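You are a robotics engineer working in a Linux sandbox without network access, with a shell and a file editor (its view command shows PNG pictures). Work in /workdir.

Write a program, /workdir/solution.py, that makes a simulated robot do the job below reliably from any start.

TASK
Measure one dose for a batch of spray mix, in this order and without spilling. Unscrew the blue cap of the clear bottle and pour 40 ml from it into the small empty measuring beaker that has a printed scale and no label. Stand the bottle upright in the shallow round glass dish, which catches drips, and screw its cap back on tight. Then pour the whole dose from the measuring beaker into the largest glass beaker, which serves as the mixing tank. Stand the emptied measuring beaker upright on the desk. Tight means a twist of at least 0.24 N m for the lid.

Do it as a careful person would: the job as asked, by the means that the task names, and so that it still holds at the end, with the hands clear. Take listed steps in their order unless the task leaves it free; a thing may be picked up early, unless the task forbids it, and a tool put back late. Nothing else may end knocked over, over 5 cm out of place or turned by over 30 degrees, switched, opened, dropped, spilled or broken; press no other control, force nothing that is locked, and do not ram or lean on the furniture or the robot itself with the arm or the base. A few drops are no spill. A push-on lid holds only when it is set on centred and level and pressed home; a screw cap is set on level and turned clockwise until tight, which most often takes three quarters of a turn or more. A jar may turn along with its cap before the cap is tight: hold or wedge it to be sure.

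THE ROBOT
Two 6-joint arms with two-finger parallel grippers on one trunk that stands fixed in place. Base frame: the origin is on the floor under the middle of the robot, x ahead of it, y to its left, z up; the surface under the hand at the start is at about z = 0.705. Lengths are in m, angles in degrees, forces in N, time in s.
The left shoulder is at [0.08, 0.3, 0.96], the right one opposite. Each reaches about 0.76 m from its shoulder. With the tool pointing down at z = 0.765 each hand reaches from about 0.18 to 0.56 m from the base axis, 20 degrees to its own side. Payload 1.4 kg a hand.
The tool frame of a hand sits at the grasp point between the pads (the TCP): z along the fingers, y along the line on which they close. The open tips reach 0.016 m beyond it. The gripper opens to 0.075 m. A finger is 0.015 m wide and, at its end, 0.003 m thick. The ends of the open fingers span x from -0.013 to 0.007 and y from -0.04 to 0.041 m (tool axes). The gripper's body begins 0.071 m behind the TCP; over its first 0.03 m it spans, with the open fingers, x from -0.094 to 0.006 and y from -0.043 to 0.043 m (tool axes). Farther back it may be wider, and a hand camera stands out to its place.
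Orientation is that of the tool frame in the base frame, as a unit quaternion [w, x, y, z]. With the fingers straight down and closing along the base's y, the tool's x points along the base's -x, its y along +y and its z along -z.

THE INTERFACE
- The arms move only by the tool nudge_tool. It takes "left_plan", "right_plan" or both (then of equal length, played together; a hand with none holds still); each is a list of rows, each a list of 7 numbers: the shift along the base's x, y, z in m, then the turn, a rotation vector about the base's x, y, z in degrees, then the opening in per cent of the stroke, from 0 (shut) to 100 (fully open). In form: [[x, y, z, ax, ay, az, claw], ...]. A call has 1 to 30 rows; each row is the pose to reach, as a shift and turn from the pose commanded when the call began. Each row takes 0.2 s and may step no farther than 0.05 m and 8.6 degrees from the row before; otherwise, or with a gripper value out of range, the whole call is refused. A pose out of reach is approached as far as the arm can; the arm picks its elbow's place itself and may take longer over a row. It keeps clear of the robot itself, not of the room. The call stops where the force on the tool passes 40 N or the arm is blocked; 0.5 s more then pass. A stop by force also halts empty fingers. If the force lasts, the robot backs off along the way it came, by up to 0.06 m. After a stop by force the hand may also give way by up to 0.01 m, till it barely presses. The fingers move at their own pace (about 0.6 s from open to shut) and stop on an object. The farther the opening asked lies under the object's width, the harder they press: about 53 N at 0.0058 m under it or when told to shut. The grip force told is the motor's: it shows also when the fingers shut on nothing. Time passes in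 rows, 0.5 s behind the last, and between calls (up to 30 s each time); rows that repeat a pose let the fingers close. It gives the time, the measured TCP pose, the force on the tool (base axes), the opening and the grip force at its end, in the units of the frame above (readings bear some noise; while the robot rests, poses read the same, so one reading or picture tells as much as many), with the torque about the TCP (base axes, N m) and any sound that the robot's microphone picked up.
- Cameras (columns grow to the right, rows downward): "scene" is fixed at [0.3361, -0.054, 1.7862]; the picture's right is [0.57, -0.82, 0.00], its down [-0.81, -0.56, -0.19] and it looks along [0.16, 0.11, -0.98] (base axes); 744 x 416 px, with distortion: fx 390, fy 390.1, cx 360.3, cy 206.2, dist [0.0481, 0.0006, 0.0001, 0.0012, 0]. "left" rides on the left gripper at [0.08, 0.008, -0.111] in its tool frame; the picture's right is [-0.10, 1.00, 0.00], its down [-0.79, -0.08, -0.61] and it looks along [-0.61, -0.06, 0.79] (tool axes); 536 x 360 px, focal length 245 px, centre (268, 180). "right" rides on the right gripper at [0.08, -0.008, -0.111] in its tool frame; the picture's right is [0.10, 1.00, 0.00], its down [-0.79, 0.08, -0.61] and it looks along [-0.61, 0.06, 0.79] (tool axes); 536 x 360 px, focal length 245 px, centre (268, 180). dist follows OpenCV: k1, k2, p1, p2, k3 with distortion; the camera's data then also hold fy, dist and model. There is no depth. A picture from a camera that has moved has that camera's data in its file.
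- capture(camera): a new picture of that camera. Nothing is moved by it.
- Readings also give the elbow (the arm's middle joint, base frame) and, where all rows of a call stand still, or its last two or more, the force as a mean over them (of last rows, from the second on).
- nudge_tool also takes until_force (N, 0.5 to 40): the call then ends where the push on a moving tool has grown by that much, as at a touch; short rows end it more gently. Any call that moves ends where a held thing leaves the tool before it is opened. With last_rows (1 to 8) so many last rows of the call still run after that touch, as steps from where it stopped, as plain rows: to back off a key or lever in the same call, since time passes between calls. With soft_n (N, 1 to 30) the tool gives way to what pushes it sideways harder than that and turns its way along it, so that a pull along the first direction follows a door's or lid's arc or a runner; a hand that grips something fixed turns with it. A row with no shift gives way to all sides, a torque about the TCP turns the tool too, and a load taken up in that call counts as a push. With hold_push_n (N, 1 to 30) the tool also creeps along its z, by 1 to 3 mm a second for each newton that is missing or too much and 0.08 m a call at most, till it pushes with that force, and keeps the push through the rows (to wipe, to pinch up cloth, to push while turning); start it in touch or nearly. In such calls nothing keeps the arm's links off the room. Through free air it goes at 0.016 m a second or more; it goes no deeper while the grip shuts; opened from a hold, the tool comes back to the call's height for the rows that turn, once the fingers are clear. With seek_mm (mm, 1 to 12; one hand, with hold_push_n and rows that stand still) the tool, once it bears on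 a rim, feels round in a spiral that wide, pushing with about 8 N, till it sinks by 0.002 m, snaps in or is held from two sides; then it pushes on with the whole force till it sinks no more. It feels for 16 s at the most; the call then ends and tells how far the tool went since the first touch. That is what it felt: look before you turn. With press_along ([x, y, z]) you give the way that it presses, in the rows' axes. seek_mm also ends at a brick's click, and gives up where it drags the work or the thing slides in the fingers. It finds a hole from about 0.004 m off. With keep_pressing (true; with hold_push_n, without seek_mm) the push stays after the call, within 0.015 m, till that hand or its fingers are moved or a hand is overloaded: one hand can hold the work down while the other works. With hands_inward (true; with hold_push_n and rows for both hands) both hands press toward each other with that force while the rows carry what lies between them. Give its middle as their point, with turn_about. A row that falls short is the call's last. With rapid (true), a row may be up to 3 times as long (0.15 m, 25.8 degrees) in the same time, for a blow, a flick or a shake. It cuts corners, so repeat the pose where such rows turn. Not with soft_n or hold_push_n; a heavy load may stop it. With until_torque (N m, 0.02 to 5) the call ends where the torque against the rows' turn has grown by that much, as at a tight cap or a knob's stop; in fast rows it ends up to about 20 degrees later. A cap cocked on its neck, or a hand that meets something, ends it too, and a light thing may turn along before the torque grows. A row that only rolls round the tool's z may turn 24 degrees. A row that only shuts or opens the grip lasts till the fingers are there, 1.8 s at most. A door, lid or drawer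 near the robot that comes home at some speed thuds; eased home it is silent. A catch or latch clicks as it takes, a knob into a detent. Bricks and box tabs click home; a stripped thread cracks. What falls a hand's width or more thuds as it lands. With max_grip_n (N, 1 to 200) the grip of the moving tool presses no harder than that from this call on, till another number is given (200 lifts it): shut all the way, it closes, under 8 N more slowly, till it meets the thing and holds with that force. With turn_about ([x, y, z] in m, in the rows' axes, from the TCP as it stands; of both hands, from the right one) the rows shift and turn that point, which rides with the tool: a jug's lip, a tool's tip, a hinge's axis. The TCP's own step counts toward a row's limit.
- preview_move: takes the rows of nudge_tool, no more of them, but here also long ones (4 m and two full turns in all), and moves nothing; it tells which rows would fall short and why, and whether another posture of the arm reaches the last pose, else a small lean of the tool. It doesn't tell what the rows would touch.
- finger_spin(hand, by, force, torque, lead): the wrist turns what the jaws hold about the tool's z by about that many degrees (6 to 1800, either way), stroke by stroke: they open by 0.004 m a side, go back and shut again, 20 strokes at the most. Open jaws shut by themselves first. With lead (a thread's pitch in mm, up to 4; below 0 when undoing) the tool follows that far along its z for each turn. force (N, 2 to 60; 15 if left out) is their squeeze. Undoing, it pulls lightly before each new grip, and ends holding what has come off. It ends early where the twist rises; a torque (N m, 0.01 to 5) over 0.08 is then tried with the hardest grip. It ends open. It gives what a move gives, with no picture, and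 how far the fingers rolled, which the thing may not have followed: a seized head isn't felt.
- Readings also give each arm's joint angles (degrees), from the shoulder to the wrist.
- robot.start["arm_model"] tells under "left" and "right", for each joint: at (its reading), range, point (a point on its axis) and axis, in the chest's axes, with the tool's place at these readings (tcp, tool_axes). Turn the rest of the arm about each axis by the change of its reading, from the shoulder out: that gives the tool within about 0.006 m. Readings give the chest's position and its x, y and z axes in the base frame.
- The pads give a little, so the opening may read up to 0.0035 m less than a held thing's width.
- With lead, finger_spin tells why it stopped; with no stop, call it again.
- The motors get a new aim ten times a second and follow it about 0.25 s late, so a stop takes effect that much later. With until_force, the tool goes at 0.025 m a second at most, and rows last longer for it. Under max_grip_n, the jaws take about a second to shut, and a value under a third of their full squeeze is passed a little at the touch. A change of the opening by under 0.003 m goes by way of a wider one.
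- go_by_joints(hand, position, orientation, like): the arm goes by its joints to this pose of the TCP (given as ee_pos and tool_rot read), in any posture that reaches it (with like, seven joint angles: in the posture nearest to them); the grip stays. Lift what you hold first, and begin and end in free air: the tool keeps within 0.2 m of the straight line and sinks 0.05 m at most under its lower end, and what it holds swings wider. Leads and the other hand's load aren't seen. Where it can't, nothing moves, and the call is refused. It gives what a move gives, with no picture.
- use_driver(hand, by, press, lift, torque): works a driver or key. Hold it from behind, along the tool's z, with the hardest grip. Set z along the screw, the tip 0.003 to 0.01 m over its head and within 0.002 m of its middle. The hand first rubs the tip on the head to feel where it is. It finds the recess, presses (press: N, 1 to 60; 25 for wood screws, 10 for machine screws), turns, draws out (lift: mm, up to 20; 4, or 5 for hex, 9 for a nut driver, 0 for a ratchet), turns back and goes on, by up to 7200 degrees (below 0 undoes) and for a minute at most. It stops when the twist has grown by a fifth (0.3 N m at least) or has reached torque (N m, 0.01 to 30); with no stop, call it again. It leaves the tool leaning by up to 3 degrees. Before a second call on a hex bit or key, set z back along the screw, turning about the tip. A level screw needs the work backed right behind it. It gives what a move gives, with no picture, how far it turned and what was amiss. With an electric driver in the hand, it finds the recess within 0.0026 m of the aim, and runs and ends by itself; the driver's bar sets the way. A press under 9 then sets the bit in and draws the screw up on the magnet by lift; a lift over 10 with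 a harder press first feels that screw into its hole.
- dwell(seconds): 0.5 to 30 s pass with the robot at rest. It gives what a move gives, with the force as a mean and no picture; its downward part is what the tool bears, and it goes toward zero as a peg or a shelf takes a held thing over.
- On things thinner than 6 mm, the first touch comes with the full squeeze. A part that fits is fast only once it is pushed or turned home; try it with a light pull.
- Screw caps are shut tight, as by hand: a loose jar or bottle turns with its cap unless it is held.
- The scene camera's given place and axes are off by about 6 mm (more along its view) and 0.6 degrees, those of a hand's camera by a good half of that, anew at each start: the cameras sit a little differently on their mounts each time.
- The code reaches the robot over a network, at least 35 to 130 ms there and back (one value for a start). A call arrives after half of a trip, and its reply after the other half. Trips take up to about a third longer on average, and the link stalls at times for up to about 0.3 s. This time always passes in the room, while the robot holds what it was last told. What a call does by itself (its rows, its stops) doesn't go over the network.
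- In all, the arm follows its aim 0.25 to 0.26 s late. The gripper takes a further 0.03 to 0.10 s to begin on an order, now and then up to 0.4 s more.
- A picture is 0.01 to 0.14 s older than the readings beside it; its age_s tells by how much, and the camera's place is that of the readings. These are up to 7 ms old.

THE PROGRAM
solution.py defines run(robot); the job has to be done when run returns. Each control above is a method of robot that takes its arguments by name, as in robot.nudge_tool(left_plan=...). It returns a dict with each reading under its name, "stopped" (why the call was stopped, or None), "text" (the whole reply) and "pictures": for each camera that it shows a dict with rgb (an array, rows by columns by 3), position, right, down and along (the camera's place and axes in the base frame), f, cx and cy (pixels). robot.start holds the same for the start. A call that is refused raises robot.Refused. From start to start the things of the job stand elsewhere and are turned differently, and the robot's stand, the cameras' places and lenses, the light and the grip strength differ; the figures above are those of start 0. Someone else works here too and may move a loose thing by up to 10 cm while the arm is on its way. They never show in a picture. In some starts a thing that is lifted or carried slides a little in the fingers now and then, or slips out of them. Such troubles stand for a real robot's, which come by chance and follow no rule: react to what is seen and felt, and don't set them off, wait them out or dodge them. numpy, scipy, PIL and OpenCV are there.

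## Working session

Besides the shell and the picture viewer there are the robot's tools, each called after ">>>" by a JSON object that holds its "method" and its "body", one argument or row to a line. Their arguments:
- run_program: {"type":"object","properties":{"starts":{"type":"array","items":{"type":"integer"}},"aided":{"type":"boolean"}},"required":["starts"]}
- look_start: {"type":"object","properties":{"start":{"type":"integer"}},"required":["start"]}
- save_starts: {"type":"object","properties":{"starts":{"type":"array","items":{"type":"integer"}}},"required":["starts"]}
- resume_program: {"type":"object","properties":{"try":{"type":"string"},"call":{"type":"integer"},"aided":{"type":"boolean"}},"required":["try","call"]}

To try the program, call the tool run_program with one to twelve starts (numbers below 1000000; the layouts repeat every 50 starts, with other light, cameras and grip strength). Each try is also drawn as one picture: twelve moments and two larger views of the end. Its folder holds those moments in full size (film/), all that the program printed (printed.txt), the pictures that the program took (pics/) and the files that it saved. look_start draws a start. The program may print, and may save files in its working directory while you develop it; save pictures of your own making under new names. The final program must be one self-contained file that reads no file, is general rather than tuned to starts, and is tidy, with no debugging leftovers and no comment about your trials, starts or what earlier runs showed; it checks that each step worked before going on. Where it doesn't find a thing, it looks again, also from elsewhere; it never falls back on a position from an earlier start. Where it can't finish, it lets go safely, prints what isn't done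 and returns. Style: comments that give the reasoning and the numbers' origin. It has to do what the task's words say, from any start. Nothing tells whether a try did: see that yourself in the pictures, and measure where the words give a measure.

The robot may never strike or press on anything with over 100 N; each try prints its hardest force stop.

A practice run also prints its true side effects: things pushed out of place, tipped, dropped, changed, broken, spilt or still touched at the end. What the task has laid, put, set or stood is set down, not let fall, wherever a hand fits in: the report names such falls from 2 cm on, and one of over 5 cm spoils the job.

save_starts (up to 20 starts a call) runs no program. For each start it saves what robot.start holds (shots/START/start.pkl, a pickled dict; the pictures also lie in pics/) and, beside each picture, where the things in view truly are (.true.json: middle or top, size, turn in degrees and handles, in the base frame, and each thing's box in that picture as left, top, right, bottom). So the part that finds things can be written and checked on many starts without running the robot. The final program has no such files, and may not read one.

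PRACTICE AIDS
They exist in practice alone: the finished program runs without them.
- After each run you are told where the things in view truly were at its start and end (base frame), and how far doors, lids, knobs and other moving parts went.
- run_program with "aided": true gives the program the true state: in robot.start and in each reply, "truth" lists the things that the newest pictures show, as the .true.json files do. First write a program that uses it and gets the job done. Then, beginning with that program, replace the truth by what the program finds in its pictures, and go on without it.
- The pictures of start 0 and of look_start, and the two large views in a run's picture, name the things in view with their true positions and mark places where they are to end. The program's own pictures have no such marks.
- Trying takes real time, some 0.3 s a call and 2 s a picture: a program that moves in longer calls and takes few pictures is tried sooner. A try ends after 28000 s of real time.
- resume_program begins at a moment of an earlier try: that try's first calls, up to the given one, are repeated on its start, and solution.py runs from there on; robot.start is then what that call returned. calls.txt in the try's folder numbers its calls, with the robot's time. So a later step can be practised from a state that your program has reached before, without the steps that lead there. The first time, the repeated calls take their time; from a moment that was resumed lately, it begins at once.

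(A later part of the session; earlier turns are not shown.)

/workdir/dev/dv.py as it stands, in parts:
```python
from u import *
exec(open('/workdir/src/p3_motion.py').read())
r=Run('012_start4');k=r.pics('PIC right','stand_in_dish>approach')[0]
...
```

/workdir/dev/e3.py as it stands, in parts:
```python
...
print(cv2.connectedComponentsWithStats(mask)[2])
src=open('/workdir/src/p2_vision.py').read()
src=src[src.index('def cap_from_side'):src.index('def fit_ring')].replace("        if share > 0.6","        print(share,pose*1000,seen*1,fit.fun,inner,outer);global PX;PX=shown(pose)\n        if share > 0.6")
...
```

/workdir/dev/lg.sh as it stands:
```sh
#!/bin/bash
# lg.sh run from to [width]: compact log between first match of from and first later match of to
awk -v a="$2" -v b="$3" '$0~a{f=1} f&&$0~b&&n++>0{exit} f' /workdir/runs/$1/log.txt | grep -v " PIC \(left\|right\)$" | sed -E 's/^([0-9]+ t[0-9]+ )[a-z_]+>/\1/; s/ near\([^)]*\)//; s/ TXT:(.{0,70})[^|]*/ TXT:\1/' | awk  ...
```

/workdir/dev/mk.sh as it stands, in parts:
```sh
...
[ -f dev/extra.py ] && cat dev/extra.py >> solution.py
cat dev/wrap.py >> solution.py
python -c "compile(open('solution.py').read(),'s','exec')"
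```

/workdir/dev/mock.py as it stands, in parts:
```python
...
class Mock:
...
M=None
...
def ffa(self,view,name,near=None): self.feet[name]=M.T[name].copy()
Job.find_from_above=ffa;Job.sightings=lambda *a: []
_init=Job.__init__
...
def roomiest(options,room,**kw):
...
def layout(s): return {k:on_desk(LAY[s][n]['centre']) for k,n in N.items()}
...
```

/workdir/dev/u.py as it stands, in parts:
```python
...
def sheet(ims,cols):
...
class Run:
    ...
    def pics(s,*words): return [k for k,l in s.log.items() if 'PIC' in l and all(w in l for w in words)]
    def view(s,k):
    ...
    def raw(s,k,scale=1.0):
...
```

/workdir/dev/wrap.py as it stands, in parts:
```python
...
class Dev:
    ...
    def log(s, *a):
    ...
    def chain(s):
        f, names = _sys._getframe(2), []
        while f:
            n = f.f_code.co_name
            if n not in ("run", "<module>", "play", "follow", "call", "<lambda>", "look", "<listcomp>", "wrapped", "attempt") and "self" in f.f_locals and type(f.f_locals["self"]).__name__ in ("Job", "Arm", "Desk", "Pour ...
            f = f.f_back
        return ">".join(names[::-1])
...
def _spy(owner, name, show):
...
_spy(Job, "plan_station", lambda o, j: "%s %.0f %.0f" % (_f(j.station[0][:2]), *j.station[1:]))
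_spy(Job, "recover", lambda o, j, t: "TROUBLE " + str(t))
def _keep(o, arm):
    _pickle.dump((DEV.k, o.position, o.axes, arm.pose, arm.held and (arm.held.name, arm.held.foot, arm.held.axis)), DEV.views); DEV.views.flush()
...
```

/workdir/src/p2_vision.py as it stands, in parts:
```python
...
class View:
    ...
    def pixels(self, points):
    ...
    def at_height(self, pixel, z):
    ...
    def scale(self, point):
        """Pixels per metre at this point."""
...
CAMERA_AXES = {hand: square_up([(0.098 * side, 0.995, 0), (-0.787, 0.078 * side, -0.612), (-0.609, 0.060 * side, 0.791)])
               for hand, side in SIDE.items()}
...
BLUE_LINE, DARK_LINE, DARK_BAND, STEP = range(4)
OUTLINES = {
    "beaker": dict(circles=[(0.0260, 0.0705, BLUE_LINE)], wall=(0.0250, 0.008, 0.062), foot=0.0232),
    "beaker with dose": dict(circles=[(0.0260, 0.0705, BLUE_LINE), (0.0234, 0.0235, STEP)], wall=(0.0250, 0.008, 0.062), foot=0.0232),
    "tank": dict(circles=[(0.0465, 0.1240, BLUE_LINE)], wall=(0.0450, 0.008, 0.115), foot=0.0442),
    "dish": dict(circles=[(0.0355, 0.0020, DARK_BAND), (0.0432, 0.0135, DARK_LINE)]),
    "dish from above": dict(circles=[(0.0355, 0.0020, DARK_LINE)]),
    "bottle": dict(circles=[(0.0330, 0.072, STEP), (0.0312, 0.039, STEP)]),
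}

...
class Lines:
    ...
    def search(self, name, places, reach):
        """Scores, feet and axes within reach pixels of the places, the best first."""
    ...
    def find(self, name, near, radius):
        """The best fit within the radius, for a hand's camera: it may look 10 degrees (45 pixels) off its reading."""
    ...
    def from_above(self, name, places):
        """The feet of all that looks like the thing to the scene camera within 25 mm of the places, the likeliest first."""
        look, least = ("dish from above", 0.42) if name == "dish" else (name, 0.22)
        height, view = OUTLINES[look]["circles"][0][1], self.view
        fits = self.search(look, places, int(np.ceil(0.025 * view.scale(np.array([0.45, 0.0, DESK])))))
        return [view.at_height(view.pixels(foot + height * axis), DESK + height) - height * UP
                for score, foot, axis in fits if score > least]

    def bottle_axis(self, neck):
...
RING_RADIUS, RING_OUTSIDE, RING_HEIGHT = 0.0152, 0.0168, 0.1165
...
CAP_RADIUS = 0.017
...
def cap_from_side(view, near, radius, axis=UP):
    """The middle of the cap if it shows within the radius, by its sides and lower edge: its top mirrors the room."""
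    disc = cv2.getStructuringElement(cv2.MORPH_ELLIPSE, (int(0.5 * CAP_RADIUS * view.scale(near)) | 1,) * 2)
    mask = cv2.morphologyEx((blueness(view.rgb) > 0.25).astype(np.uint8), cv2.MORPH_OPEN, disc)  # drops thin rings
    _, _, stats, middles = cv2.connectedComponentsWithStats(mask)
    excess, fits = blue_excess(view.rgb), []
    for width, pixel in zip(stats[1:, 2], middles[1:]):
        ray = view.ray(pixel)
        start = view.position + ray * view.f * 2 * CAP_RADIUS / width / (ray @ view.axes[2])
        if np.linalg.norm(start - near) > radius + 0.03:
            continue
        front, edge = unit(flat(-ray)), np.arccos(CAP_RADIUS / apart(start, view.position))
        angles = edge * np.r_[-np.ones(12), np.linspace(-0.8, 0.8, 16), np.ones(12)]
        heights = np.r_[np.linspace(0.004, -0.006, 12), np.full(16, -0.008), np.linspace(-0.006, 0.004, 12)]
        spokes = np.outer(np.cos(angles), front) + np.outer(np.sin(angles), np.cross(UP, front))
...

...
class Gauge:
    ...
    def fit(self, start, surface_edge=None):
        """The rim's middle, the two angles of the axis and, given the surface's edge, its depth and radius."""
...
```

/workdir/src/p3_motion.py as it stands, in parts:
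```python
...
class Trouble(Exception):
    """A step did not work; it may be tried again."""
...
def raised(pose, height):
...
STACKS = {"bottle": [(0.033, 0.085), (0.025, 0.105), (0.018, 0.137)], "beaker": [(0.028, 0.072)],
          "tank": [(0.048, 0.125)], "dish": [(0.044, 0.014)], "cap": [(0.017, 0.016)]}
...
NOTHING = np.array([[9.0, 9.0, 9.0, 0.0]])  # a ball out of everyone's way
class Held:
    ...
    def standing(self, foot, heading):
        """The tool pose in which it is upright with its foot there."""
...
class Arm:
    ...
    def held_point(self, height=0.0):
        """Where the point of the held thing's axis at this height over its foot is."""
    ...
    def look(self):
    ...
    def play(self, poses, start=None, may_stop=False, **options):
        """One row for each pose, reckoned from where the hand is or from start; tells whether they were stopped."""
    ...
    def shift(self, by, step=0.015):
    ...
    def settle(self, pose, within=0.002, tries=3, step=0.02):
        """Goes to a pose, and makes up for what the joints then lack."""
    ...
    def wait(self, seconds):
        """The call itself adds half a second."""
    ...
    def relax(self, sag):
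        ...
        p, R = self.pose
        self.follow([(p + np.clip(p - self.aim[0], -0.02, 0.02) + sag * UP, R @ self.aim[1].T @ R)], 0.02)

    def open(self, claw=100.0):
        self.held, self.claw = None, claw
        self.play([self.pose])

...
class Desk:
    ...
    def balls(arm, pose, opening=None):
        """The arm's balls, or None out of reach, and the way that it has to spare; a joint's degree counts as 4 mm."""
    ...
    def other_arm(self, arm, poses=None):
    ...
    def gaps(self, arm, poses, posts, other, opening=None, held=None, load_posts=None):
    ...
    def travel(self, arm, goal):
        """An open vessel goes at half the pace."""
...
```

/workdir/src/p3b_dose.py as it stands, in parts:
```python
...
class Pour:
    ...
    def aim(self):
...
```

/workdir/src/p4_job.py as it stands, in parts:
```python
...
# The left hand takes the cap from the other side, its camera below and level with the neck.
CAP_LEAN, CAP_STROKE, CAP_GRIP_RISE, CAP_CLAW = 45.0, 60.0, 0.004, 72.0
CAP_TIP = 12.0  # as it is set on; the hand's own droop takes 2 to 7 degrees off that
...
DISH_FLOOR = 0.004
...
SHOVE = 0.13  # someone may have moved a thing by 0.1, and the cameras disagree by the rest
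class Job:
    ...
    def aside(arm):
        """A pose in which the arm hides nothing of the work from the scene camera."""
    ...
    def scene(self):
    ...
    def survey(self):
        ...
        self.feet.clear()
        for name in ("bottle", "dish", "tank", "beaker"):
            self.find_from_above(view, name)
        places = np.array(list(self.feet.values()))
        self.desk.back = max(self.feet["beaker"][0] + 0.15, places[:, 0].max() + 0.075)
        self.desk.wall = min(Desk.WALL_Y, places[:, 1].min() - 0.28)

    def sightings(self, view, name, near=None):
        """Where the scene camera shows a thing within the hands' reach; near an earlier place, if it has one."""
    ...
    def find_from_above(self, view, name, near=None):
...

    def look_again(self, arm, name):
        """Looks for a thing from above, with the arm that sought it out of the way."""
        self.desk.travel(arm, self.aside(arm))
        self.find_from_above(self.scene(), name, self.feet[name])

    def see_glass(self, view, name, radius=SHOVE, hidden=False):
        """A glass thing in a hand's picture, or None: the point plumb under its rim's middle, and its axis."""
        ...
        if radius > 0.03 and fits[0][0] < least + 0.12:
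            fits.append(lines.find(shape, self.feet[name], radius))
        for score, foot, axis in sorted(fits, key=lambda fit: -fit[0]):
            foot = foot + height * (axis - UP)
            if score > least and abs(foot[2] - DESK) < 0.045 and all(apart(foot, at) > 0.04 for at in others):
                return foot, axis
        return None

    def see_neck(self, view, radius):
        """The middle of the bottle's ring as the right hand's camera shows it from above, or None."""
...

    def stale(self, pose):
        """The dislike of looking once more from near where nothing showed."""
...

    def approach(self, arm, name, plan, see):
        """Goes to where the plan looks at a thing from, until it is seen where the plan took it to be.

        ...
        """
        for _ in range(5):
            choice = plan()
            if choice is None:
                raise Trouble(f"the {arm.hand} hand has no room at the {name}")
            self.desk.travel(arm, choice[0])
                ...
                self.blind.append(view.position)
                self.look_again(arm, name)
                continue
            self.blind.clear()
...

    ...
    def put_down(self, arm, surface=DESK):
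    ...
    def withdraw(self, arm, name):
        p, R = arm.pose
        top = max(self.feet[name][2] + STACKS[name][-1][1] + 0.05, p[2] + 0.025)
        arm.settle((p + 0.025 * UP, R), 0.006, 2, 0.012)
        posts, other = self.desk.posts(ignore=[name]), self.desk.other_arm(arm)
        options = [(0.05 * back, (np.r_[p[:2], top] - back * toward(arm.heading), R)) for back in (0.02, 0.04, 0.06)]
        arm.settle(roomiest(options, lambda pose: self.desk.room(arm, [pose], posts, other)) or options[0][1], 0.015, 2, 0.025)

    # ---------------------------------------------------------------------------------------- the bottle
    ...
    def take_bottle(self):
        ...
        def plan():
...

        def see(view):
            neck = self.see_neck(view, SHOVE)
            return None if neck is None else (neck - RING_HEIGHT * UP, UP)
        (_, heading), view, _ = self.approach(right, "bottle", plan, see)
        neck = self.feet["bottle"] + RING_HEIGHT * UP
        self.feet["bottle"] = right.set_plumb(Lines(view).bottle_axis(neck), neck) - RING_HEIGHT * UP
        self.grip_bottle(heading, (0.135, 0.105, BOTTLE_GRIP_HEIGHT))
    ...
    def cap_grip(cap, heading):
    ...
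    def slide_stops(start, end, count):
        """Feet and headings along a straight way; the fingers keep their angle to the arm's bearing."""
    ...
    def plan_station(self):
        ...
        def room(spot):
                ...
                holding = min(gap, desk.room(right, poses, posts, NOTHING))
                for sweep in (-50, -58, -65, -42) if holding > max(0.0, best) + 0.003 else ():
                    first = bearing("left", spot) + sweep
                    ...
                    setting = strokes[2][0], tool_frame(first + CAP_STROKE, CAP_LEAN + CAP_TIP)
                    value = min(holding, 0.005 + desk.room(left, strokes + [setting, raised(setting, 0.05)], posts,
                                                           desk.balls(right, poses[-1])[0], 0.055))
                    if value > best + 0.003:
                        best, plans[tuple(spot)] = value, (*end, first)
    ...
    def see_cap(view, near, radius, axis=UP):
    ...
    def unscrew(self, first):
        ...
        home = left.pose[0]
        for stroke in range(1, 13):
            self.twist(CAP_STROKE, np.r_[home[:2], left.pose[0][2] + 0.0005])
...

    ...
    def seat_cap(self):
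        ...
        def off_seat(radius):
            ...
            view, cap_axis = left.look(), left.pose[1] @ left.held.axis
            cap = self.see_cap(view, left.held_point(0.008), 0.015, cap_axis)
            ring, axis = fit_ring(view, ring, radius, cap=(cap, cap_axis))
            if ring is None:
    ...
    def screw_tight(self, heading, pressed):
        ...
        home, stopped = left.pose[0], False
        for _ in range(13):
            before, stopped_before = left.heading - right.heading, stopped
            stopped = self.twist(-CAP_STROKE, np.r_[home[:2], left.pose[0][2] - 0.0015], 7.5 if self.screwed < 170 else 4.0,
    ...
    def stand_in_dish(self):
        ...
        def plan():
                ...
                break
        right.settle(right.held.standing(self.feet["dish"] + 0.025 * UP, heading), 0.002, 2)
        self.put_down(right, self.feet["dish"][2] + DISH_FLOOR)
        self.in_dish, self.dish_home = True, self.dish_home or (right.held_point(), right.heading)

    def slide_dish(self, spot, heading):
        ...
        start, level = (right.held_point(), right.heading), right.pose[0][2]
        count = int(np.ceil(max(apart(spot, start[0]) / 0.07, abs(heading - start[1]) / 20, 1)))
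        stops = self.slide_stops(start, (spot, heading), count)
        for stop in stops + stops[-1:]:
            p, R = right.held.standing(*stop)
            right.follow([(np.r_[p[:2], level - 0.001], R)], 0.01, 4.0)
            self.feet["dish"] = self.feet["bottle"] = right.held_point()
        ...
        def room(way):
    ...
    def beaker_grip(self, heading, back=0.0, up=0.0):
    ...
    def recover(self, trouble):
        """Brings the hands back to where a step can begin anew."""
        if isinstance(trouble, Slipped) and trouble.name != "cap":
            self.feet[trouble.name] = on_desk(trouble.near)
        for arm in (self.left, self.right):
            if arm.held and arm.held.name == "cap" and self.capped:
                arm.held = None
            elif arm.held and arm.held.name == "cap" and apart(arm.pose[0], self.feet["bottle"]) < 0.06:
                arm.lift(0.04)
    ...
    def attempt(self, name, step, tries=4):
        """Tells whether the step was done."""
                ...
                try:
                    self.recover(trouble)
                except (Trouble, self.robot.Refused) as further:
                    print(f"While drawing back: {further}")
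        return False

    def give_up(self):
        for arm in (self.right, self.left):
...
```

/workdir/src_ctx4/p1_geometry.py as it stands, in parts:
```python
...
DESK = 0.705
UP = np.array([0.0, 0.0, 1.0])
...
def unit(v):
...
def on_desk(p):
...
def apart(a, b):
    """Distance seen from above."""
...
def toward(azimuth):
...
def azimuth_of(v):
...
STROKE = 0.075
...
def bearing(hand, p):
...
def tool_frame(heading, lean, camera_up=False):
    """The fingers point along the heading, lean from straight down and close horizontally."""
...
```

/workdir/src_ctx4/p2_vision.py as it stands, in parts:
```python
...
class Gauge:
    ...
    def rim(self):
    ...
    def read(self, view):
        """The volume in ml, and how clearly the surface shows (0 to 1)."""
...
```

```bash
cd /workdir/dev; ./lg.sh 018_start112 "reach_for_cap" "XXXX" 210 | sed -E 's/ M\([^)]*\)//' | head -48; cat ../runs/018_start112/printed.txt
```

```text
37 t38 reach_for_cap>travel L20 d(238,-509,-62) r(-36,-47,-134) c100 ->(432,-106,871) F(-10,7,-1) o74.9 
38 t39 reach_for_cap>settle L1 d(-2,-1,-3) r(-0,0,-0) c100 ->(430,-109,871) F(2,-1,3) o74.9 
39 t40 reach_for_cap>settle L1 d(0,2,-3) r(0,0,-0) c100 ->(428,-108,865) F(1,-1,1) o74.9 
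40 t41 reach_for_cap>wait L2 d(0,0,0) r(0,0,0) c100 ->(428,-108,865) F(2,-1,1) o74.9  {cap_from_side -> (420.5,-153.4,849.3)}
42 t42 reach_for_cap>grip_cap>settle L4 d(-8,-46,-12) r(-0,-0,-0) c100 ->(421,-155,856) F(-10,8,-0) o74.9 
43 t43 reach_for_cap>grip_cap>settle L1 d(-1,1,-3) r(1,0,1) c100 ->(421,-154,854) F(-6,5,-1) o74.9  {cap_from_side -> (419.7,-154.2,846.6)}
45 t44 reach_for_cap>grip_cap>settle L1 d(-1,-1,-3) r(0,0,0) c100 ->(418,-153,847) F(-5,5,1) o74.9 
46 t45 reach_for_cap>grip_cap>settle L1 d(2,-1,3) r(-0,-0,-0) c100 ->(418,-154,847) F(-9,8,-1) o74.9  {cap_from_side -> (419.0,-154.6,846.3)}
48 t46 reach_for_cap>grip_cap>settle L1 d(1,-1,3) r(-0,-0,-0) c100 ->(418,-154,849) F(-5,4,-1) o74.9  {cap_from_side -> (419.1,-154.6,846.7)}
50 t47 reach_for_cap>grip_cap>shut_on L1 d(0,0,0) r(0,0,0) c0 ->(420,-155,849) F(6,-4,0) o32.5 
51 t49 unscrew>twist L8 d(0,0,0) r(-0,-0,60) c0 ->(416,-158,852) F(4,-3,1) o32.5  |B(423,-144,772) t2 y106 |L(422,-147,835) t3 y165
52 t50 unscrew>regrip_cap>open L1 d(0,0,0) r(0,0,0) c72 ->(419,-154,850) F(0,0,0) o53.4  |B(425,-144,772) t2 y105 |L(424,-146,835) t2 y165
53 t51 unscrew>regrip_cap>twist L3 d(-3,-4,2) r(-0,0,-24) c72 ->(416,-160,859) F(-8,8,0) o53.4 
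54 t53 unscrew>regrip_cap>twist L5 d(-0,2,-8) r(-0,-0,-37) c72 ->(419,-159,855) F(-0,-1,0) o53.4  {cap_from_side -> (422.1,-159.0,852.5)}
56 t54 unscrew>regrip_cap>grip_cap>settle L1 d(3,0,1) r(1,2,0) c72 ->(420,-158,853) F(-12,10,-1) o53.4 
57 t54 unscrew>regrip_cap>grip_cap>settle L1 d(2,-1,3) r(-0,-0,0) c72 ->(420,-158,849) F(7,-6,-0) o53.4  {cap_from_side -> (422.8,-157.7,848.6)}
59 t56 unscrew>regrip_cap>grip_cap>settle L1 d(3,0,3) r(-1,-1,0) c72 ->(421,-157,848) F(12,-10,-0) o53.4 
60 t56 unscrew>regrip_cap>grip_cap>settle L1 d(2,-0,5) r(-0,-1,0) c72 ->(422,-158,852) F(-9,6,-1) o53.4  {cap_from_side -> (422.7,-156.3,847.8)}
62 t58 unscrew>regrip_cap>grip_cap>shut_on L1 d(0,0,0) r(0,0,0) c0 ->(423,-157,854) F(7,-6,1) o32.7 
63 t60 unscrew>twist L8 d(-4,2,0) r(0,-0,60) c0 ->(417,-160,856) F(8,-7,-0) o32.7  |L(423,-148,836) t3 y-136
64 t61 unscrew>regrip_cap>open L1 d(0,0,0) r(0,0,0) c72 ->(421,-156,855) F(4,-4,-0) o53.7  |L(425,-147,836) t2 y-137
65 t62 unscrew>regrip_cap>twist L3 d(-4,-4,1) r(0,0,-24) c72 ->(417,-161,870) F(-6,7,-0) o53.7 
66 t64 unscrew>regrip_cap>twist L5 d(-0,1,-14) r(0,0,-37) c72 ->(417,-159,852) F(-2,2,-2) o53.6  {cap_from_side -> (421.0,-160.9,852.7)}
68 t64 unscrew>regrip_cap>grip_cap>settle L1 d(4,-2,4) r(1,1,1) c72 ->(421,-159,854) F(-12,10,-0) o53.5 
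69 t65 unscrew>regrip_cap>grip_cap>settle L1 d(0,-2,3) r(-0,-0,0) c72 ->(420,-161,850) F(10,-8,-1) o53.5  {cap_from_side -> (421.7,-160.8,849.3)}
71 t66 unscrew>regrip_cap>grip_cap>settle L1 d(1,0,3) r(-1,-1,0) c72 ->(421,-160,848) F(8,-8,0) o53.5 
72 t67 unscrew>regrip_cap>grip_cap>settle L1 d(1,-1,6) r(-1,-1,0) c72 ->(422,-161,854) F(11,-10,0) o53.5  {cap_from_side -> (421.3,-160.0,850.4)}
74 t69 unscrew>regrip_cap>grip_cap>shut_on L1 d(0,0,0) r(0,0,0) c0 ->(422,-160,854) F(-1,1,-1) o32.2 
75 t71 unscrew>twist L8 d(-2,5,0) r(-0,-0,60) c0 ->(418,-161,856) F(1,0,0) o32.2  |L(425,-148,837) t3 y-78
76 t72 unscrew>regrip_cap>open L1 d(0,0,0) r(0,0,0) c72 ->(423,-157,856) F(4,-3,-1) o54.0 
77 t73 unscrew>regrip_cap>twist L3 d(-4,-3,-0) r(-0,-0,-24) c72 ->(415,-162,868) F(-2,3,-0) o54.0 
78 t74 unscrew>regrip_cap>twist L5 d(3,1,-12) r(-0,0,-38) c72 ->(422,-161,858) F(-12,9,-1) o54.0  {cap_from_side -> (425.9,-162.9,858.0)}
80 t75 unscrew>regrip_cap>grip_cap>settle L1 d(4,-2,4) r(1,2,1) c72 ->(426,-163,863) F(-10,9,-1) o54.1  {cap_from_side -> (431.6,-168.8,863.8)}
82 t76 open L1 d(0,0,0) r(0,0,0) c100 ->(426,-162,858) F(-9,7,-2) o75.0 
83 t78 withdraw>settle L4 d(0,0,25) r(0,0,0) c100 ->(417,-154,841) F(4,-3,-3) o75.0  STOP:stopped in row 4 (left hand): the force on the tool passed its limit at 40 N (the readings are from after the 
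84 t79 carry>lift>settle R4 d(0,0,35) r(0,0,0) c0 ->(415,-140,782) F(5,-1,-8) o63.4  TXT:stops so far: 1, the hardest at 40 N |B(424,-146,786) t1 y106 |L(423,-
85 t80 carry>lift>settle R2 d(2,2,20) r(1,1,-1) c0 ->(413,-140,796) F(6,-1,-8) o63.4  TXT:stops so far: 1, the hardest at 40 N |B(421,-146,799) t1 y106 |L(422,-
86 t81 open L1 d(0,0,0) r(0,0,0) c100 ->(422,-157,847) F(6,-6,-0) o75.0  TXT:stops so far: 1, the hardest at 40 N
87 t83 withdraw>settle L4 d(0,0,25) r(0,0,0) c100 ->(418,-154,859) F(-23,20,-6) o75.0  STOP:stopped in row 4 (left hand): the force on the tool passed its limit at 40 N (the readings are from after t
88 t85 carry>lift>settle R4 d(0,0,35) r(0,0,0) c0 ->(407,-147,794) F(3,0,-6) o63.4  TXT:stops so far: 2, the hardest at 40 N |B(415,-153,798) t4 y109 |L(414,-
89 t86 carry>lift>settle R2 d(3,4,26) r(2,1,-1) c0 ->(409,-148,808) F(7,-0,-10) o63.4  TXT:stops so far: 2, the hardest at 40 N |B(417,-155,811) t4 y108 |L(416,-
90 t87 carry>travel R4 d(8,72,-2) r(6,2,3) c0 ->(426,-98,814) F(-12,-10,-5) o63.4  TXT:right hand out of reach, approached as far as the arm can: row 4 (row |B(437,-109,817) t5 y109 |L(433,-113,881)
91 t88 carry>settle R2 d(-10,22,-8) r(-2,4,1) c0 ->(427,-98,814) F(-6,-9,-6) o63.4  TXT:right hand out of reach, approached as far as the arm can: row 1 (row 
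92 t89 carry>settle R2 d(-10,22,-8) r(-2,4,1) c0 ->(427,-98,814) F(-6,-9,-6) o63.4  TXT:right hand out of reach, approached as far as the arm can: row 1 (row 
93 t90 put_down>lower_to_touch>settle R4 d(0,0,-34) r(0,0,0) c0 ->(426,-95,814) F(-6,-9,-4) o63.4  TXT:right hand out of reach, approached as far as the arm can: row 2 (row |B(437,-105,817) t6 y109
94 t90 put_down>lower_to_touch>settle R4 d(0,-3,-33) r(-1,-0,0) c0 ->(427,-95,814) F(-8,-9,-3) o63.4  TXT:right hand out of reach, approached as far as the arm can: row 1 (row 
95 t91 put_down>lower_to_touch R1 d(-0,-3,-6) r(-1,-0,-0) c0 ->(427,-95,813) F(-1,-8,-4) o63.4  TXT:stops so far: 2, the hardest at 40 N
While trying to unscrew the cap: the cap is at the end of the left arm's reach
While drawing back: the left arm was stopped: stopped in row 4 (left hand): the force on the tool passed its limit at 40 N (the readings are from after the stop); the commanded pose is now the measured one
While trying to unscrew the cap: the right hand has no clear way
While drawing back: the left arm was stopped: stopped in row 4 (left hand): the force on the tool passed its limit at 40 N (the readings are from after the stop); the commanded pose is now the measured one
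While trying to unscrew the cap: the bottle is not under the right hand
While drawing back: the left arm was stopped: stopped in row 4 (left hand): the force on the tool passed its limit at 40 N (the readings are from after the stop) (hand on the other arm); the commanded pose is now the measured one
While trying to unscrew the cap: the right hand has no room at the bottle
While drawing back: the left arm was stopped: stopped in row 2 (left hand): the force on the tool passed its limit at 40 N (the readings are from after the stop); the commanded pose is now the measured one
Not done: unscrew the cap; pour 40 ml into the measuring beaker; stand the bottle in the dish; screw the cap on tight; slide the dish back to its place; pour the dose into the tank; stand the measuring beaker on the desk.
```

```bash
cd /workdir/dev; grep -n "survey\|TROUBLE\|find beaker\|find tank" ../runs/018_start102/log.txt | cut -c1-200 | head -20; tail -5 ../runs/018_start102/log.txt | cut -c1-200; cat > e8.py <<'E'
import sys
sys.argv=sys.argv[:1]
from mock import *
for lay in (2,9):
  T=layout(lay); m=Mock(T); j=Job(m); j.feet.update(T); d=j.desk; d.back=max(T['beaker'][0]+.15,T['dish'][0]+.075); j.feet['bottle']=T['dish']
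  posts=d.posts(ignore=['beaker']); print(lay,'tank az rel',azimuth_of(T['beaker']-T['tank'])-bearing('left',T['beaker']))
  for off in range(-90,91,15):
    h=bearing('left',T['beaker'])+off; out=[]
    for lean in (55,45,35):
        BEAKER_LEAN=lean; import mock; mock.BEAKER_LEAN=lean
        out.append(' '.join('%4.0f'%(1000*g) for by in ((0, 0), (0.015, 0.03), (0.06, 0.06),(0.03,0.08)) for g in d.gaps(j.left,[j.beaker_grip(h,*by)],posts,NOTHING,STROKE)))
    print('%4d'%off,*out,sep=' | ')
E
python e8.py | cut -c1-140
```

```text
1:1 t3 survey L10 d(-207,100,44) r(-0,0,35) c100 ->(192,403,930) F(4,1,2) M(4,-2,4) o75.2 R10 d(-207,-98,45) r(0,0,-35) c100 ->(192,-402,929) F(2,-1,1) M(-5,-2,-6) o74.9  |B(377,-258,771) t0 y0 |b(450
2:2 t3 survey PIC left
3:3 t3 survey PIC right
4:4 t3 survey>scene PIC scene
5:    survey {'bottle': '(363,-245)', 'dish': '(502,-184)', 'tank': '(360,91)', 'beaker': '(436,-9)'} front 0.280 back 0.586 cams (81.0,10.2,-110.1) (83.7,-4.9,-111.9)
114:    find beaker near(436,-9,705) r0.03 -> 0.62 (448.2,-12.7,706.2) axis(-0,-1)
120:    recover TROUBLE the bottle slipped out of the right hand
142:    find beaker near(447,-15,705) r0.03 -> 0.61 (448.0,-13.4,706.3) axis(-0,-1)
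429:    find beaker with dose near(447,-16,705) r0.03 -> 0.42 (440.9,-26.2,712.7) axis(-1,-1)
430:    find beaker with dose near(447,-16,705) r0.13 -> 0.47 (578.6,104.7,745.8) axis(-4,-1)
434:    find beaker with dose near(574,103,746) r0.03 -> 0.24 (588.0,164.4,767.8) axis(-3,-5)
435:    find beaker with dose near(574,103,746) r0.13 -> 0.32 (592.0,-90.5,776.5) axis(-8,7)
440:    recover TROUBLE the left hand has no room at the beaker
443:    recover TROUBLE the left hand has no room at the beaker
446:    recover TROUBLE the left hand has no room at the beaker
449:    recover TROUBLE the left hand has no room at the beaker
285 t327 recover>open R1 d(0,0,0) r(0,0,0) c100 ->(194,-402,937) F(2,-1,1) M(-1,-5,-3) o74.9 
    recover TROUBLE the left hand has no room at the beaker
286 t327 recover>open L1 d(0,0,0) r(0,0,0) c100 ->(192,402,924) F(3,0,1) M(6,-1,1) o75.1 
287 t328 recover>open R1 d(0,0,0) r(0,0,0) c100 ->(194,-402,937) F(2,0,1) M(3,1,-4) o74.9 
    recover TROUBLE the left hand has no room at the beaker
2 tank az rel -13.309646565003959
 -90 | -100 -100 -100 -100 |    8    7 -100 -100 |    8    9 -100    4
 -75 |    1   -3    9   18 |    4   -2    9   21 |    8    1    9   23
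 -60 |    1  -10   -9   14 |    7   -5   -5   19 |   14    1   -3   23
 -45 |   -1   -8   -9   16 |    7    2   -5   21 |   11   10   -3   26
 -30 |  -19  -11   -9   -0 |  -20  -12   -5   10 |  -22  -16   -1   30
 -15 |  -48  -35    6  -21 |  -50  -37    7    3 |  -52  -22   14   28
   0 |  -40  -28   -9  -14 |  -41  -29   -4    4 |  -45  -22    1   28
  15 |   -8   -8   -9   12 |   -9    0   -5   19 |  -12   -4   -3   27
  30 |    2  -10   -9   14 |    9   -4   -5   19 |   16    3   -3   23
  45 |   -0   -6    4   17 |    4   -3    4   20 |    9    0    5   23
  60 |    6    8   26   25 |    6    7   25   25 |    8    6   24   26
  75 |   15   23   23   26 |   14   21   26   26 |   14   19   26   25
  90 | -100 -100 -100 -100 |   10    7 -100 -100 |   14   12 -100    4
9 tank az rel -12.171594250403857
 -90 | -100 -100 -100 -100 | -100 -100 -100 -100 | -100 -100 -100 -100
 -75 | -100 -100 -100 -100 | -100 -100 -100 -100 | -100 -100 -100 -100
 -60 |   14    4    1   23 |   16    8    3   16 |    7    9    6    7
 -45 |   12    2   -8   24 |   18   13   -4   29 |   17   21    1   24
 -30 |  -17  -12   -4   -4 |  -17  -13    2    8 |  -18  -15    7   30
 -15 |  -54  -45   -4  -22 |  -54  -47   -5    3 |  -52  -22   10   28
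   0 |  -46  -38    1  -22 |  -47  -40   -0    3 |  -47  -22   11   28
  15 |  -10   -3   -8    5 |  -10   -4   -3   14 |  -12   -7    2   33
  30 |   16    4   -4   23 |   22   10   -1   27 |   23   17    3   32
  45 |   13    7   13   25 |   17   10   13   29 |   20   13   14   24
  60 |   18   19   28   25 |   16   18   21   16 |    7    9   13    7
  75 | -100 -100 -100 -100 | -100 -100 -100 -100 | -100 -100 -100 -100
  90 | -100 -100 -100 -100 | -100 -100 -100 -100 | -100 -100 -100 -100
```

```bash
cd /workdir/dev; sed -n 424,440p ../runs/018_start102/log.txt | cut -c1-170; cat > e9.py <<'E'
from u import *
r=Run('018_start102'); ks=r.pics('take_beaker'); print(ks)
ims=[r.raw(k) for k in ks[:2]]
v=r.view(ks[2]); ims.append(cv2.resize(v.rgb.astype(np.uint8)[...,::-1],(536,360))); sheet(ims,2)
E
python e9.py
```

```text
270 t305 return_dish>travel R13 d(-329,-187,33) r(-54,-26,59) c100 ->(195,-402,938) F(4,-2,2) M(0,-4,-4) o74.9 
271 t305 return_dish>scene PIC scene
272 t309 empty_beaker>take_beaker>approach>travel L16 d(209,-448,-119) r(30,-46,-4) c100 ->(394,-43,816) F(-2,8,1) M(-2,6,-6) o75.1 
273 t310 empty_beaker>take_beaker>approach>wait L3 d(0,0,0) r(0,0,0) c100 ->(394,-43,815) F(-2,5,1) M(1,3,-1) o75.1 
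274 t310 empty_beaker>take_beaker>approach PIC left
    find beaker with dose near(447,-16,705) r0.03 -> 0.42 (440.9,-26.2,712.7) axis(-1,-1)
    find beaker with dose near(447,-16,705) r0.13 -> 0.47 (578.6,104.7,745.8) axis(-4,-1)
275 t315 empty_beaker>take_beaker>approach>travel L12 d(127,167,36) r(0,-1,-52) c100 ->(523,120,855) F(0,-0,2) M(3,11,7) o75.1 
276 t317 empty_beaker>take_beaker>approach>wait L3 d(0,0,0) r(0,0,0) c100 ->(523,120,855) F(1,-0,3) M(5,5,8) o75.1 
277 t317 empty_beaker>take_beaker>approach PIC left
    find beaker with dose near(574,103,746) r0.03 -> 0.24 (588.0,164.4,767.8) axis(-3,-5)
    find beaker with dose near(574,103,746) r0.13 -> 0.32 (592.0,-90.5,776.5) axis(-8,7)
278 t322 empty_beaker>take_beaker>approach>look_again>travel L13 d(-333,280,75) r(-7,58,51) c100 ->(192,403,924) F(4,1,2) M(2,-7,2) o75.1 
279 t322 empty_beaker>take_beaker>approach>look_again>scene PIC scene
280 t323 recover>open L1 d(0,0,0) r(0,0,0) c100 ->(193,403,924) F(2,0,1) M(4,-3,-1) o75.1 
281 t324 recover>open R1 d(0,0,0) r(0,0,0) c100 ->(194,-402,937) F(2,-1,-0) M(2,-2,-5) o74.9 
    recover TROUBLE the left hand has no room at the beaker
[274, 277, 279]
```

View /workdir/pics/z.png

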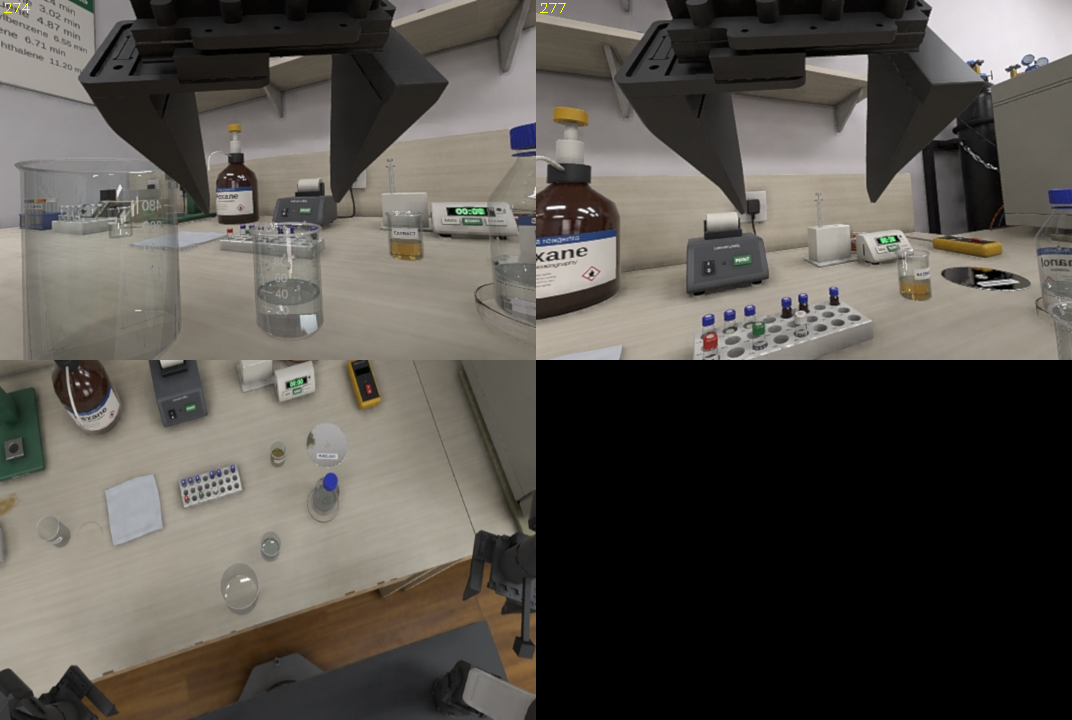

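```bash
cd /workdir; cp -r src src_bak10; python - <<'E'
import re
def sub(f,a,b,n=1):
    s=open('src/'+f).read(); assert s.count(a)>=1,(f,a); assert n!=1 or s.count(a)==1,(f,a,s.count(a)); open('src/'+f,'w').write(s.replace(a,b))
# --- vision
sub('p2_vision.py','''    for width, pixel in zip(stats[1:, 2], middles[1:]):
        ray = view.ray(pixel)
        start = view.position + ray * view.f * 2 * CAP_RADIUS / width / (ray @ view.axes[2])
''','''    # Where the top mirrors something pale, the blue patch's middle lies 4 mm under the cap's.
    for (width, pixel), rise in itertools.product(zip(stats[1:, 2], middles[1:]), (0.0, 0.004)):
        ray = view.ray(pixel)
        start = view.position + ray * view.f * 2 * CAP_RADIUS / width / (ray @ view.axes[2]) + rise * axis
''')
sub('p2_vision.py','''    "dish from above": dict(circles=[(0.0355, 0.0020, DARK_LINE)]),
''','''    "dish from above": dict(circles=[(0.0355, 0.0020, DARK_LINE)]),
    "dish mirroring a lamp": dict(circles=[(0.0355, 0.0020, DARK_LINE), (0.0432, 0.0135, DARK_LINE)]),
''')
sub('p2_vision.py','''        look, least = ("dish from above", 0.42) if name == "dish" else (name, 0.22)
        height, view = OUTLINES[look]["circles"][0][1], self.view
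        fits = self.search(look, places, int(np.ceil(0.025 * view.scale(np.array([0.45, 0.0, DESK])))))
        return [view.at_height(view.pixels(foot + height * axis), DESK + height) - height * UP
                for score, foot, axis in fits if score > least]
''','''        view, feet = self.view, []
        reach = int(np.ceil(0.025 * view.scale(np.array([0.45, 0.0, DESK]))))
        # Each least score is a little over what chance matches of that outline reach.
        for shape, least in [("dish from above", 0.42), ("dish mirroring a lamp", 0.26)] if name == "dish" else [(name, 0.22)]:
            height = OUTLINES[shape]["circles"][0][1]
            feet += [view.at_height(view.pixels(foot + height * axis), DESK + height) - height * UP
                     for score, foot, axis in self.search(shape, places, reach) if score > least]
        return feet
''')
# --- motion
sub('p3_motion.py','''R @ self.aim[1].T @ R)], 0.02)
''','''R @ self.aim[1].T @ R)], 0.02)
        risen = self.pose[0][2] - p[2]
        if risen > 0.003:
            self.shift(-(risen + 0.002) * UP)
''')
# --- job
f='p4_job.py'
sub(f,'CAP_LEAN, CAP_STROKE, CAP_GRIP_RISE, CAP_CLAW = 45.0, 60.0,','CAP_LEAN, CAP_STROKE, CAP_GRIP_RISE, CAP_CLAW = 45.0, 50.0,')
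sub(f,'''        for name in ("bottle", "dish", "tank", "beaker"):
            self.find_from_above(view, name)
''','''        for name in ("bottle", "dish", "tank", "beaker"):
            found = self.sightings(view, name)
            self.feet[name] = found[0] if found else self.search_by_hand(name)
''')
sub(f,'''    def look_again(self, arm, name):
        """Looks for a thing from above, with the arm that sought it out of the way."""
        self.desk.travel(arm, self.aside(arm))
        self.find_from_above(self.scene(), name, self.feet[name])
''','''    def look_again(self, arm, name, known):
        """Looks from above around where a thing was last known to be, with the arm that sought it out of the way."""
        self.desk.travel(arm, self.aside(arm))
        self.feet[name] = (self.sightings(self.scene(), name, known) + [known])[0]

    def search_by_hand(self, name):
        """Looks the desk over patch by patch with an empty hand's camera, from above the tallest of the things."""
        arm, desk = self.left if name in ("tank", "beaker") else self.right, self.desk
        sight = unit(np.array([0.0, -0.4, 1.0])) @ CAMERA_AXES[arm.hand]  # to a part of the picture beyond the fingers
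        for y in {"beaker": (0.0,), "tank": (0.12, 0.28)}.get(name, (-0.15, -0.33)):
            self.feet[name] = spot = np.array([desk.front + 0.17, y, DESK])
            turns = [tool_frame(heading, lean) for heading in range(0, 360, 30) for lean in (-15, -35, -55)]
            poses = [(spot - R @ (distance * sight + arm.camera), R) for R in turns for distance in (0.34, 0.4)]
            pose = roomiest([(0.1 * (pose[0][2] - DESK - 0.17), pose) for pose in poses if pose[0][2] > DESK + 0.17],
                            lambda pose: desk.room(arm, [pose], desk.posts(), desk.other_arm(arm)))
            if pose is not None:
                desk.travel(arm, pose)
                arm.wait(1.1)
                seen = self.see_bottle(arm.look()) if name == "bottle" else self.see_glass(arm.look(), name)
                desk.travel(arm, self.aside(arm))
                if seen is not None:
                    return on_desk(seen[0])
        raise Trouble(f"the {name} is not to be seen")
''')
sub(f,'''            fits.append(lines.find(shape, self.feet[name], radius))
        for score, foot, axis in sorted(fits, key=lambda fit: -fit[0]):
            foot = foot + height * (axis - UP)
            if score > least and abs(foot[2] - DESK) < 0.045 and all(apart(foot, at) > 0.04 for at in others):
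                return foot, axis
''','''            score, foot, axis = lines.find(shape, self.feet[name], radius)
            fits.append((score - 0.07, foot, axis))  # a wide search meets better chance matches
        for score, foot, axis in sorted(fits, key=lambda fit: -fit[0]):
            foot = foot + height * (axis - UP)
            near = abs(foot[2] - DESK) < 0.045 and apart(foot, self.feet[name]) < SHOVE + 0.03
            if score > least and near and all(apart(foot, at) > 0.04 for at in others):
                return foot, axis
''')
sub(f,'''    def stale(self, pose):''','''    def see_bottle(self, view):
        neck = self.see_neck(view, SHOVE)
        return None if neck is None else (neck - RING_HEIGHT * UP, UP)

    def stale(self, pose):''')
sub(f,'''
        def see(view):
            neck = self.see_neck(view, SHOVE)
            return None if neck is None else (neck - RING_HEIGHT * UP, UP)
        (_, heading), view, _ = self.approach(right, "bottle", plan, see)
''','''        (_, heading), view, _ = self.approach(right, "bottle", plan, self.see_bottle)
''')
sub(f,'''        for _ in range(5):
            choice = plan()
            if choice is None:
                raise''','''        known = self.feet[name]
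        for _ in range(5):
            choice = plan()
            if choice is None:
                self.look_again(arm, name, known)
                raise''')
sub(f,'''                self.look_again(arm, name)
''','''                self.look_again(arm, name, known)
''')
sub(f,'''        p, R = arm.pose
        top = max(self.feet[name][2] + STACKS[name][-1][1] + 0.05, p[2] + 0.025)
        arm.settle((p + 0.025 * UP, R), 0.006, 2, 0.012)
        posts, other = self.desk.posts(ignore=[name]), self.desk.other_arm(arm)
        options = [(0.05 * back, (np.r_[p[:2], top] - back * toward(arm.heading), R)) for back in (0.02, 0.04, 0.06)]
        arm.settle(roomiest(options, lambda pose: self.desk.room(arm, [pose], posts, other)) or options[0][1], 0.015, 2, 0.025)
''','''        """The open fingers go up and, as far as room and reach call for it, back along the thing's sides."""
        p, R = arm.pose
        posts, other = self.desk.posts(ignore=[name]), self.desk.other_arm(arm)
        clear = max(self.feet[name][2] + STACKS[name][-1][1] + 0.05 - p[2], 0.025)
        for up, backs, within in ((0.025, (0.0, 0.02, 0.04), 0.006), (clear, (0.02, 0.04, 0.06), 0.015)):
            options = [(0.15 * back, (p + up * UP - back * toward(arm.heading), R)) for back in backs]
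            pose = roomiest(options, lambda pose: self.desk.room(arm, [pose], posts, other), least=-0.02)
            arm.settle(pose or options[-1][1], within, 2, 2 * within)
''')
sub(f,'for sweep in (-50, -58, -65, -42) if','for sweep in (-45, -38, -52, -60) if')
sub(f,'''                    value = min(holding, 0.005 + desk.room(left, strokes + [setting, raised(setting, 0.05)], posts,
                                                           desk.balls(right, poses[-1])[0], 0.055))
''','''                    # At long reach the left hand is read up to 25 mm farther out than it is.
                    spare = desk.balls(left, self.cap_grip(cap + 0.025 * toward(first - sweep), first))[1]
                    beside = desk.room(left, strokes + [setting, raised(setting, 0.05)], posts, desk.balls(right, poses[-1])[0], 0.055)
                    value = min(holding, 0.005 + min(spare, beside))
''')
sub(f,'for stroke in range(1, 13):','for stroke in range(1, 15):')
sub(f,'for _ in range(13):\n            before, stopped_before','for _ in range(16):\n            before, stopped_before')
sub(f,'''            cap = self.see_cap(view, left.held_point(0.008), 0.015, cap_axis)
            ring, axis =''','''            cap = cap_from_side(view, left.held_point(0.008), 0.015, cap_axis)
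            if cap is None:  # the fingers still have it where it was seen last
                cap = left.held_point(0.008)
            left.held.foot = left.held.foot + (cap - left.held_point(0.008)) @ left.pose[1]
            ring, axis =''')
sub(f,'''        right.settle(right.held.standing(self.feet["dish"] + 0.025 * UP, heading), 0.002, 2)
        self.put_down(right, self.feet["dish"][2] + DISH_FLOOR)
''','''        inward = -0.002 * toward(bearing("right", self.feet["dish"]))  # the hand drifts outward as it sinks
        right.settle(right.held.standing(self.feet["dish"] + inward + 0.025 * UP, heading), 0.002, 2)
        self.put_down(right, self.feet["dish"][2] + DISH_FLOOR)
        # Its rounded heel may have caught on the rim. Stirred under 2 N more, it slips in.
        p, R = right.pose
        right.play([(p + 0.007 * (toward(azimuth) * (azimuth < 720) - UP), R) for azimuth in range(0, 721, 60)])
''')
sub(f,'''        count = int(np.ceil(max(apart(spot, start[0]) / 0.07, abs(heading - start[1]) / 20, 1)))
        stops = self.slide_stops(start, (spot, heading), count)
        for stop in stops + stops[-1:]:
            p, R = right.held.standing(*stop)
''','''        count = int(np.ceil(max(apart(spot, start[0]) / 0.05, abs(heading - start[1]) / 15, 1)))
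        stops = self.slide_stops(start, (spot, heading), count)
        for stop in stops + stops[-1:]:
            p, R = right.held.standing(*stop)
            level = min(level, right.pose[0][2])  # a hand that rises would lift the bottle over the rim
''')
sub(f,'''                try:
                    self.recover(trouble)
                except (Trouble, self.robot.Refused) as further:
                    print(f"While drawing back: {further}")
        return False
''','''                if isinstance(trouble, Slipped) and trouble.name != "cap":
                    self.feet[trouble.name] = on_desk(trouble.near)
                if step == self.recover or not self.attempt("draw back", self.recover):
                    pass
        return False
''')
E
grep -n "def recover" -A42 src/p4_job.py
```

```text
786:    def recover(self, trouble):
787-        """Brings the hands back to where a step can begin anew."""
788-        if isinstance(trouble, Slipped) and trouble.name != "cap":
789-            self.feet[trouble.name] = on_desk(trouble.near)
790-        for arm in (self.left, self.right):
791-            if arm.held and arm.held.name == "cap" and self.capped:
792-                arm.held = None
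793-            elif arm.held and arm.held.name == "cap" and apart(arm.pose[0], self.feet["bottle"]) < 0.06:
794-                arm.lift(0.04)
795-            tip = np.r_[arm.pose[0], 0.0][None]
796-            gap, name = min([(1.0, "")] + [(gap_to_posts(tip, self.desk.stack(name)), name) for name in self.feet])
797-            if not arm.held:
798-                arm.open()
799-                if gap < 0.06:
800-                    self.withdraw(arm, name)
801-
802-    def set_aside(self, arm):
803-        """Stands what a hand holds on the nearest free spot of the desk, unless it stands already, and lets go."""
804-        desk, here = self.desk, arm.held_point()
805-        if here[2] > DESK + 0.02:
806-            posts, other, offset = desk.posts(), desk.other_arm(arm), BOTTLE_OFFSET if arm is self.right else 0.0
807-            spots = [np.array([x, y, DESK]) for x in np.arange(desk.front + 0.06, desk.back - 0.06, 0.03) for y in np.arange(-0.4, 0.4, 0.03)]
808-            options = [(0.05 * apart(spot, here), (spot, bearing(arm.hand, spot) + offset)) for spot in spots]
809-            place = roomiest(options, lambda place: desk.room(arm, [arm.held.standing(*place)], posts, other), least=0.0)
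810-            if place is None:
811-                raise Trouble(f"there is no free spot for the {arm.held.name}")
812-            self.carry(arm, *place)
813-            self.put_down(arm)
814-        self.let_go(arm)
815-
816-    def attempt(self, name, step, tries=4):
817-        """Tells whether the step was done."""
818-        for _ in range(tries):
819-            try:
820-                step()
821-                return True
822-            except (Trouble, self.robot.Refused) as trouble:
823-                print(f"While trying to {name}: {trouble}")
824-                if isinstance(trouble, Slipped) and trouble.name != "cap":
825-                    self.feet[trouble.name] = on_desk(trouble.near)
826-                if step == self.recover or not self.attempt("draw back", self.recover):
827-                    pass
828-        return False
```

```bash
cd /workdir; python - <<'E'
def sub(f,a,b):
    s=open(f).read(); assert s.count(a)==1,(f,a,s.count(a)); open(f,'w').write(s.replace(a,b))
f='src/p4_job.py'
sub(f,'''    def recover(self, trouble):
        """Brings the hands back to where a step can begin anew."""
        if isinstance(trouble, Slipped) and trouble.name != "cap":
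            self.feet[trouble.name] = on_desk(trouble.near)
''','''    def draw_back(self):
        """Brings the hands back to where a step can begin anew."""
''')
s=open(f).read(); a=s.index('    def attempt(self'); b=s.index('    def give_up')
open(f,'w').write(s[:a]+'''    def works(self, name, step):
        try:
            step()
            return True
        except (Trouble, self.robot.Refused) as trouble:
            print(f"While trying to {name}: {trouble}")
            if isinstance(trouble, Slipped) and trouble.name != "cap":
                self.feet[trouble.name] = on_desk(trouble.near)
            return False

    def attempt(self, name, step):
        """Tries a step up to four times, but anew only once both hands are clear; tells whether it was done."""
        for _ in range(4):
            if self.works(name, step):
                return True
            if not any(self.works("draw back", self.draw_back) for _ in range(3)):
                break
        return False

'''+s[b:])
sub('dev/wrap.py','''_spy(Job, "recover", lambda o, j, t: "TROUBLE " + str(t))
''','''_print = print
def print(*a, **k):
    _print(*a, **k)
    if "file" not in k: DEV.log("    TROUBLE" if "While" in a[0] else "    SAID", *a)
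''')
sub('dev/wrap.py','"wrapped", "attempt")','"wrapped", "attempt", "works", "<genexpr>")')
sub('dev/mock.py','Job.find_from_above=ffa;Job.sightings=lambda *a: []','Job.find_from_above=ffa;Job.sightings=lambda s,v,name,near=None: [] if near is None else [M.T[name].copy()]')
E
cd dev; time python mock.py | cut -c1-260
```

```text
0 39.9 ml.   dv0.17 t284 c190 p60 cpu2 spare11 W(0.43,-0.11) drag0.12 plan_station:18 plan_emptying:18
1 39.9 ml.   dv0.17 t293 c194 p60 cpu3 spare15 W(0.32,-0.20) drag0.21 plan_station:19 plan_emptying:18
2 39.9 ml.   dv0.17 t289 c190 p60 cpu3 spare8 W(0.38,-0.16) drag0.14 plan_station:19 take_beaker.plan:13 plan_emptying:18
3 39.9 ml.   dv0.17 t300 c199 p61 cpu2 spare8 W(0.38,-0.14) drag0.26 plan_emptying:18
4 39.9 ml.   dv0.17 t289 c195 p61 cpu2 spare13 W(0.40,-0.14) drag0.18 take_bottle.plan:18 plan_station:19 plan_emptying:18
5 39.9 ml.   dv0.17 t295 c199 p61 cpu2 spare5 W(0.42,-0.12) drag0.22 plan_station:18 plan_emptying:18
6 39.9 ml.   dv0.17 t298 c197 p61 cpu2 spare18 W(0.38,-0.14) drag0.23 plan_emptying:18
7 39.9 ml.   dv0.17 t292 c195 p61 cpu2 spare7 W(0.38,-0.16) drag0.17 plan_station:20 plan_emptying:18
8 39.9 ml.   dv0.17 t287 c192 p60 cpu5 spare7 W(0.40,-0.14) drag0.19 plan_station:19 plan_emptying:18
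9 39.9 ml.   dv0.17 t294 c197 p61 cpu2 spare4 W(0.42,-0.16) drag0.20 plan_station:17 plan_pour:17 withdraw:18 take_beaker.plan:18 plan_emptying:18
10 39.9 ml.   dv0.17 t291 c197 p61 cpu2 spare11 W(0.40,-0.14) drag0.17 plan_station:19 plan_emptying:18
11 39.9 ml.   dv0.17 t295 c197 p61 cpu2 spare15 W(0.38,-0.16) drag0.19 plan_station:19 plan_emptying:18
12 39.9 ml.   dv0.17 t291 c195 p61 cpu2 spare5 W(0.42,-0.12) drag0.13 plan_station:18 plan_emptying:18
13 39.9 ml.   dv0.17 t285 c190 p60 cpu2 spare8 W(0.40,-0.14) drag0.12 route:19 plan_station:19 plan_emptying:18
14 39.9 ml.   dv0.17 t291 c193 p61 cpu2 spare19 W(0.32,-0.18) drag0.06 plan_station:13 plan_emptying:18
15 39.9 ml.   dv0.17 t292 c197 p61 cpu2 spare15 W(0.38,-0.16) drag0.15 plan_station:19 plan_emptying:18
16 39.9 ml.   dv0.17 t290 c197 p61 cpu3 spare3 W(0.44,-0.10) drag0.16 plan_pour:11 plan_emptying:7
17 39.9 ml.   dv0.17 t283 c193 p61 cpu3 spare6 W(0.44,-0.10) drag0.07 plan_emptying:18
18 39.9 ml.   dv0.17 t299 c196 p60 cpu2 spare17 W(0.38,-0.16) drag0.29 plan_station:19 plan_emptying:18
19 39.9 ml.   dv0.17 t296 c196 p60 cpu3 spare12 W(0.40,-0.14) drag0.26 plan_station:19 plan_emptying:18
real	0m49.428s
user	0m48.835s
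sys	0m0.345s
```

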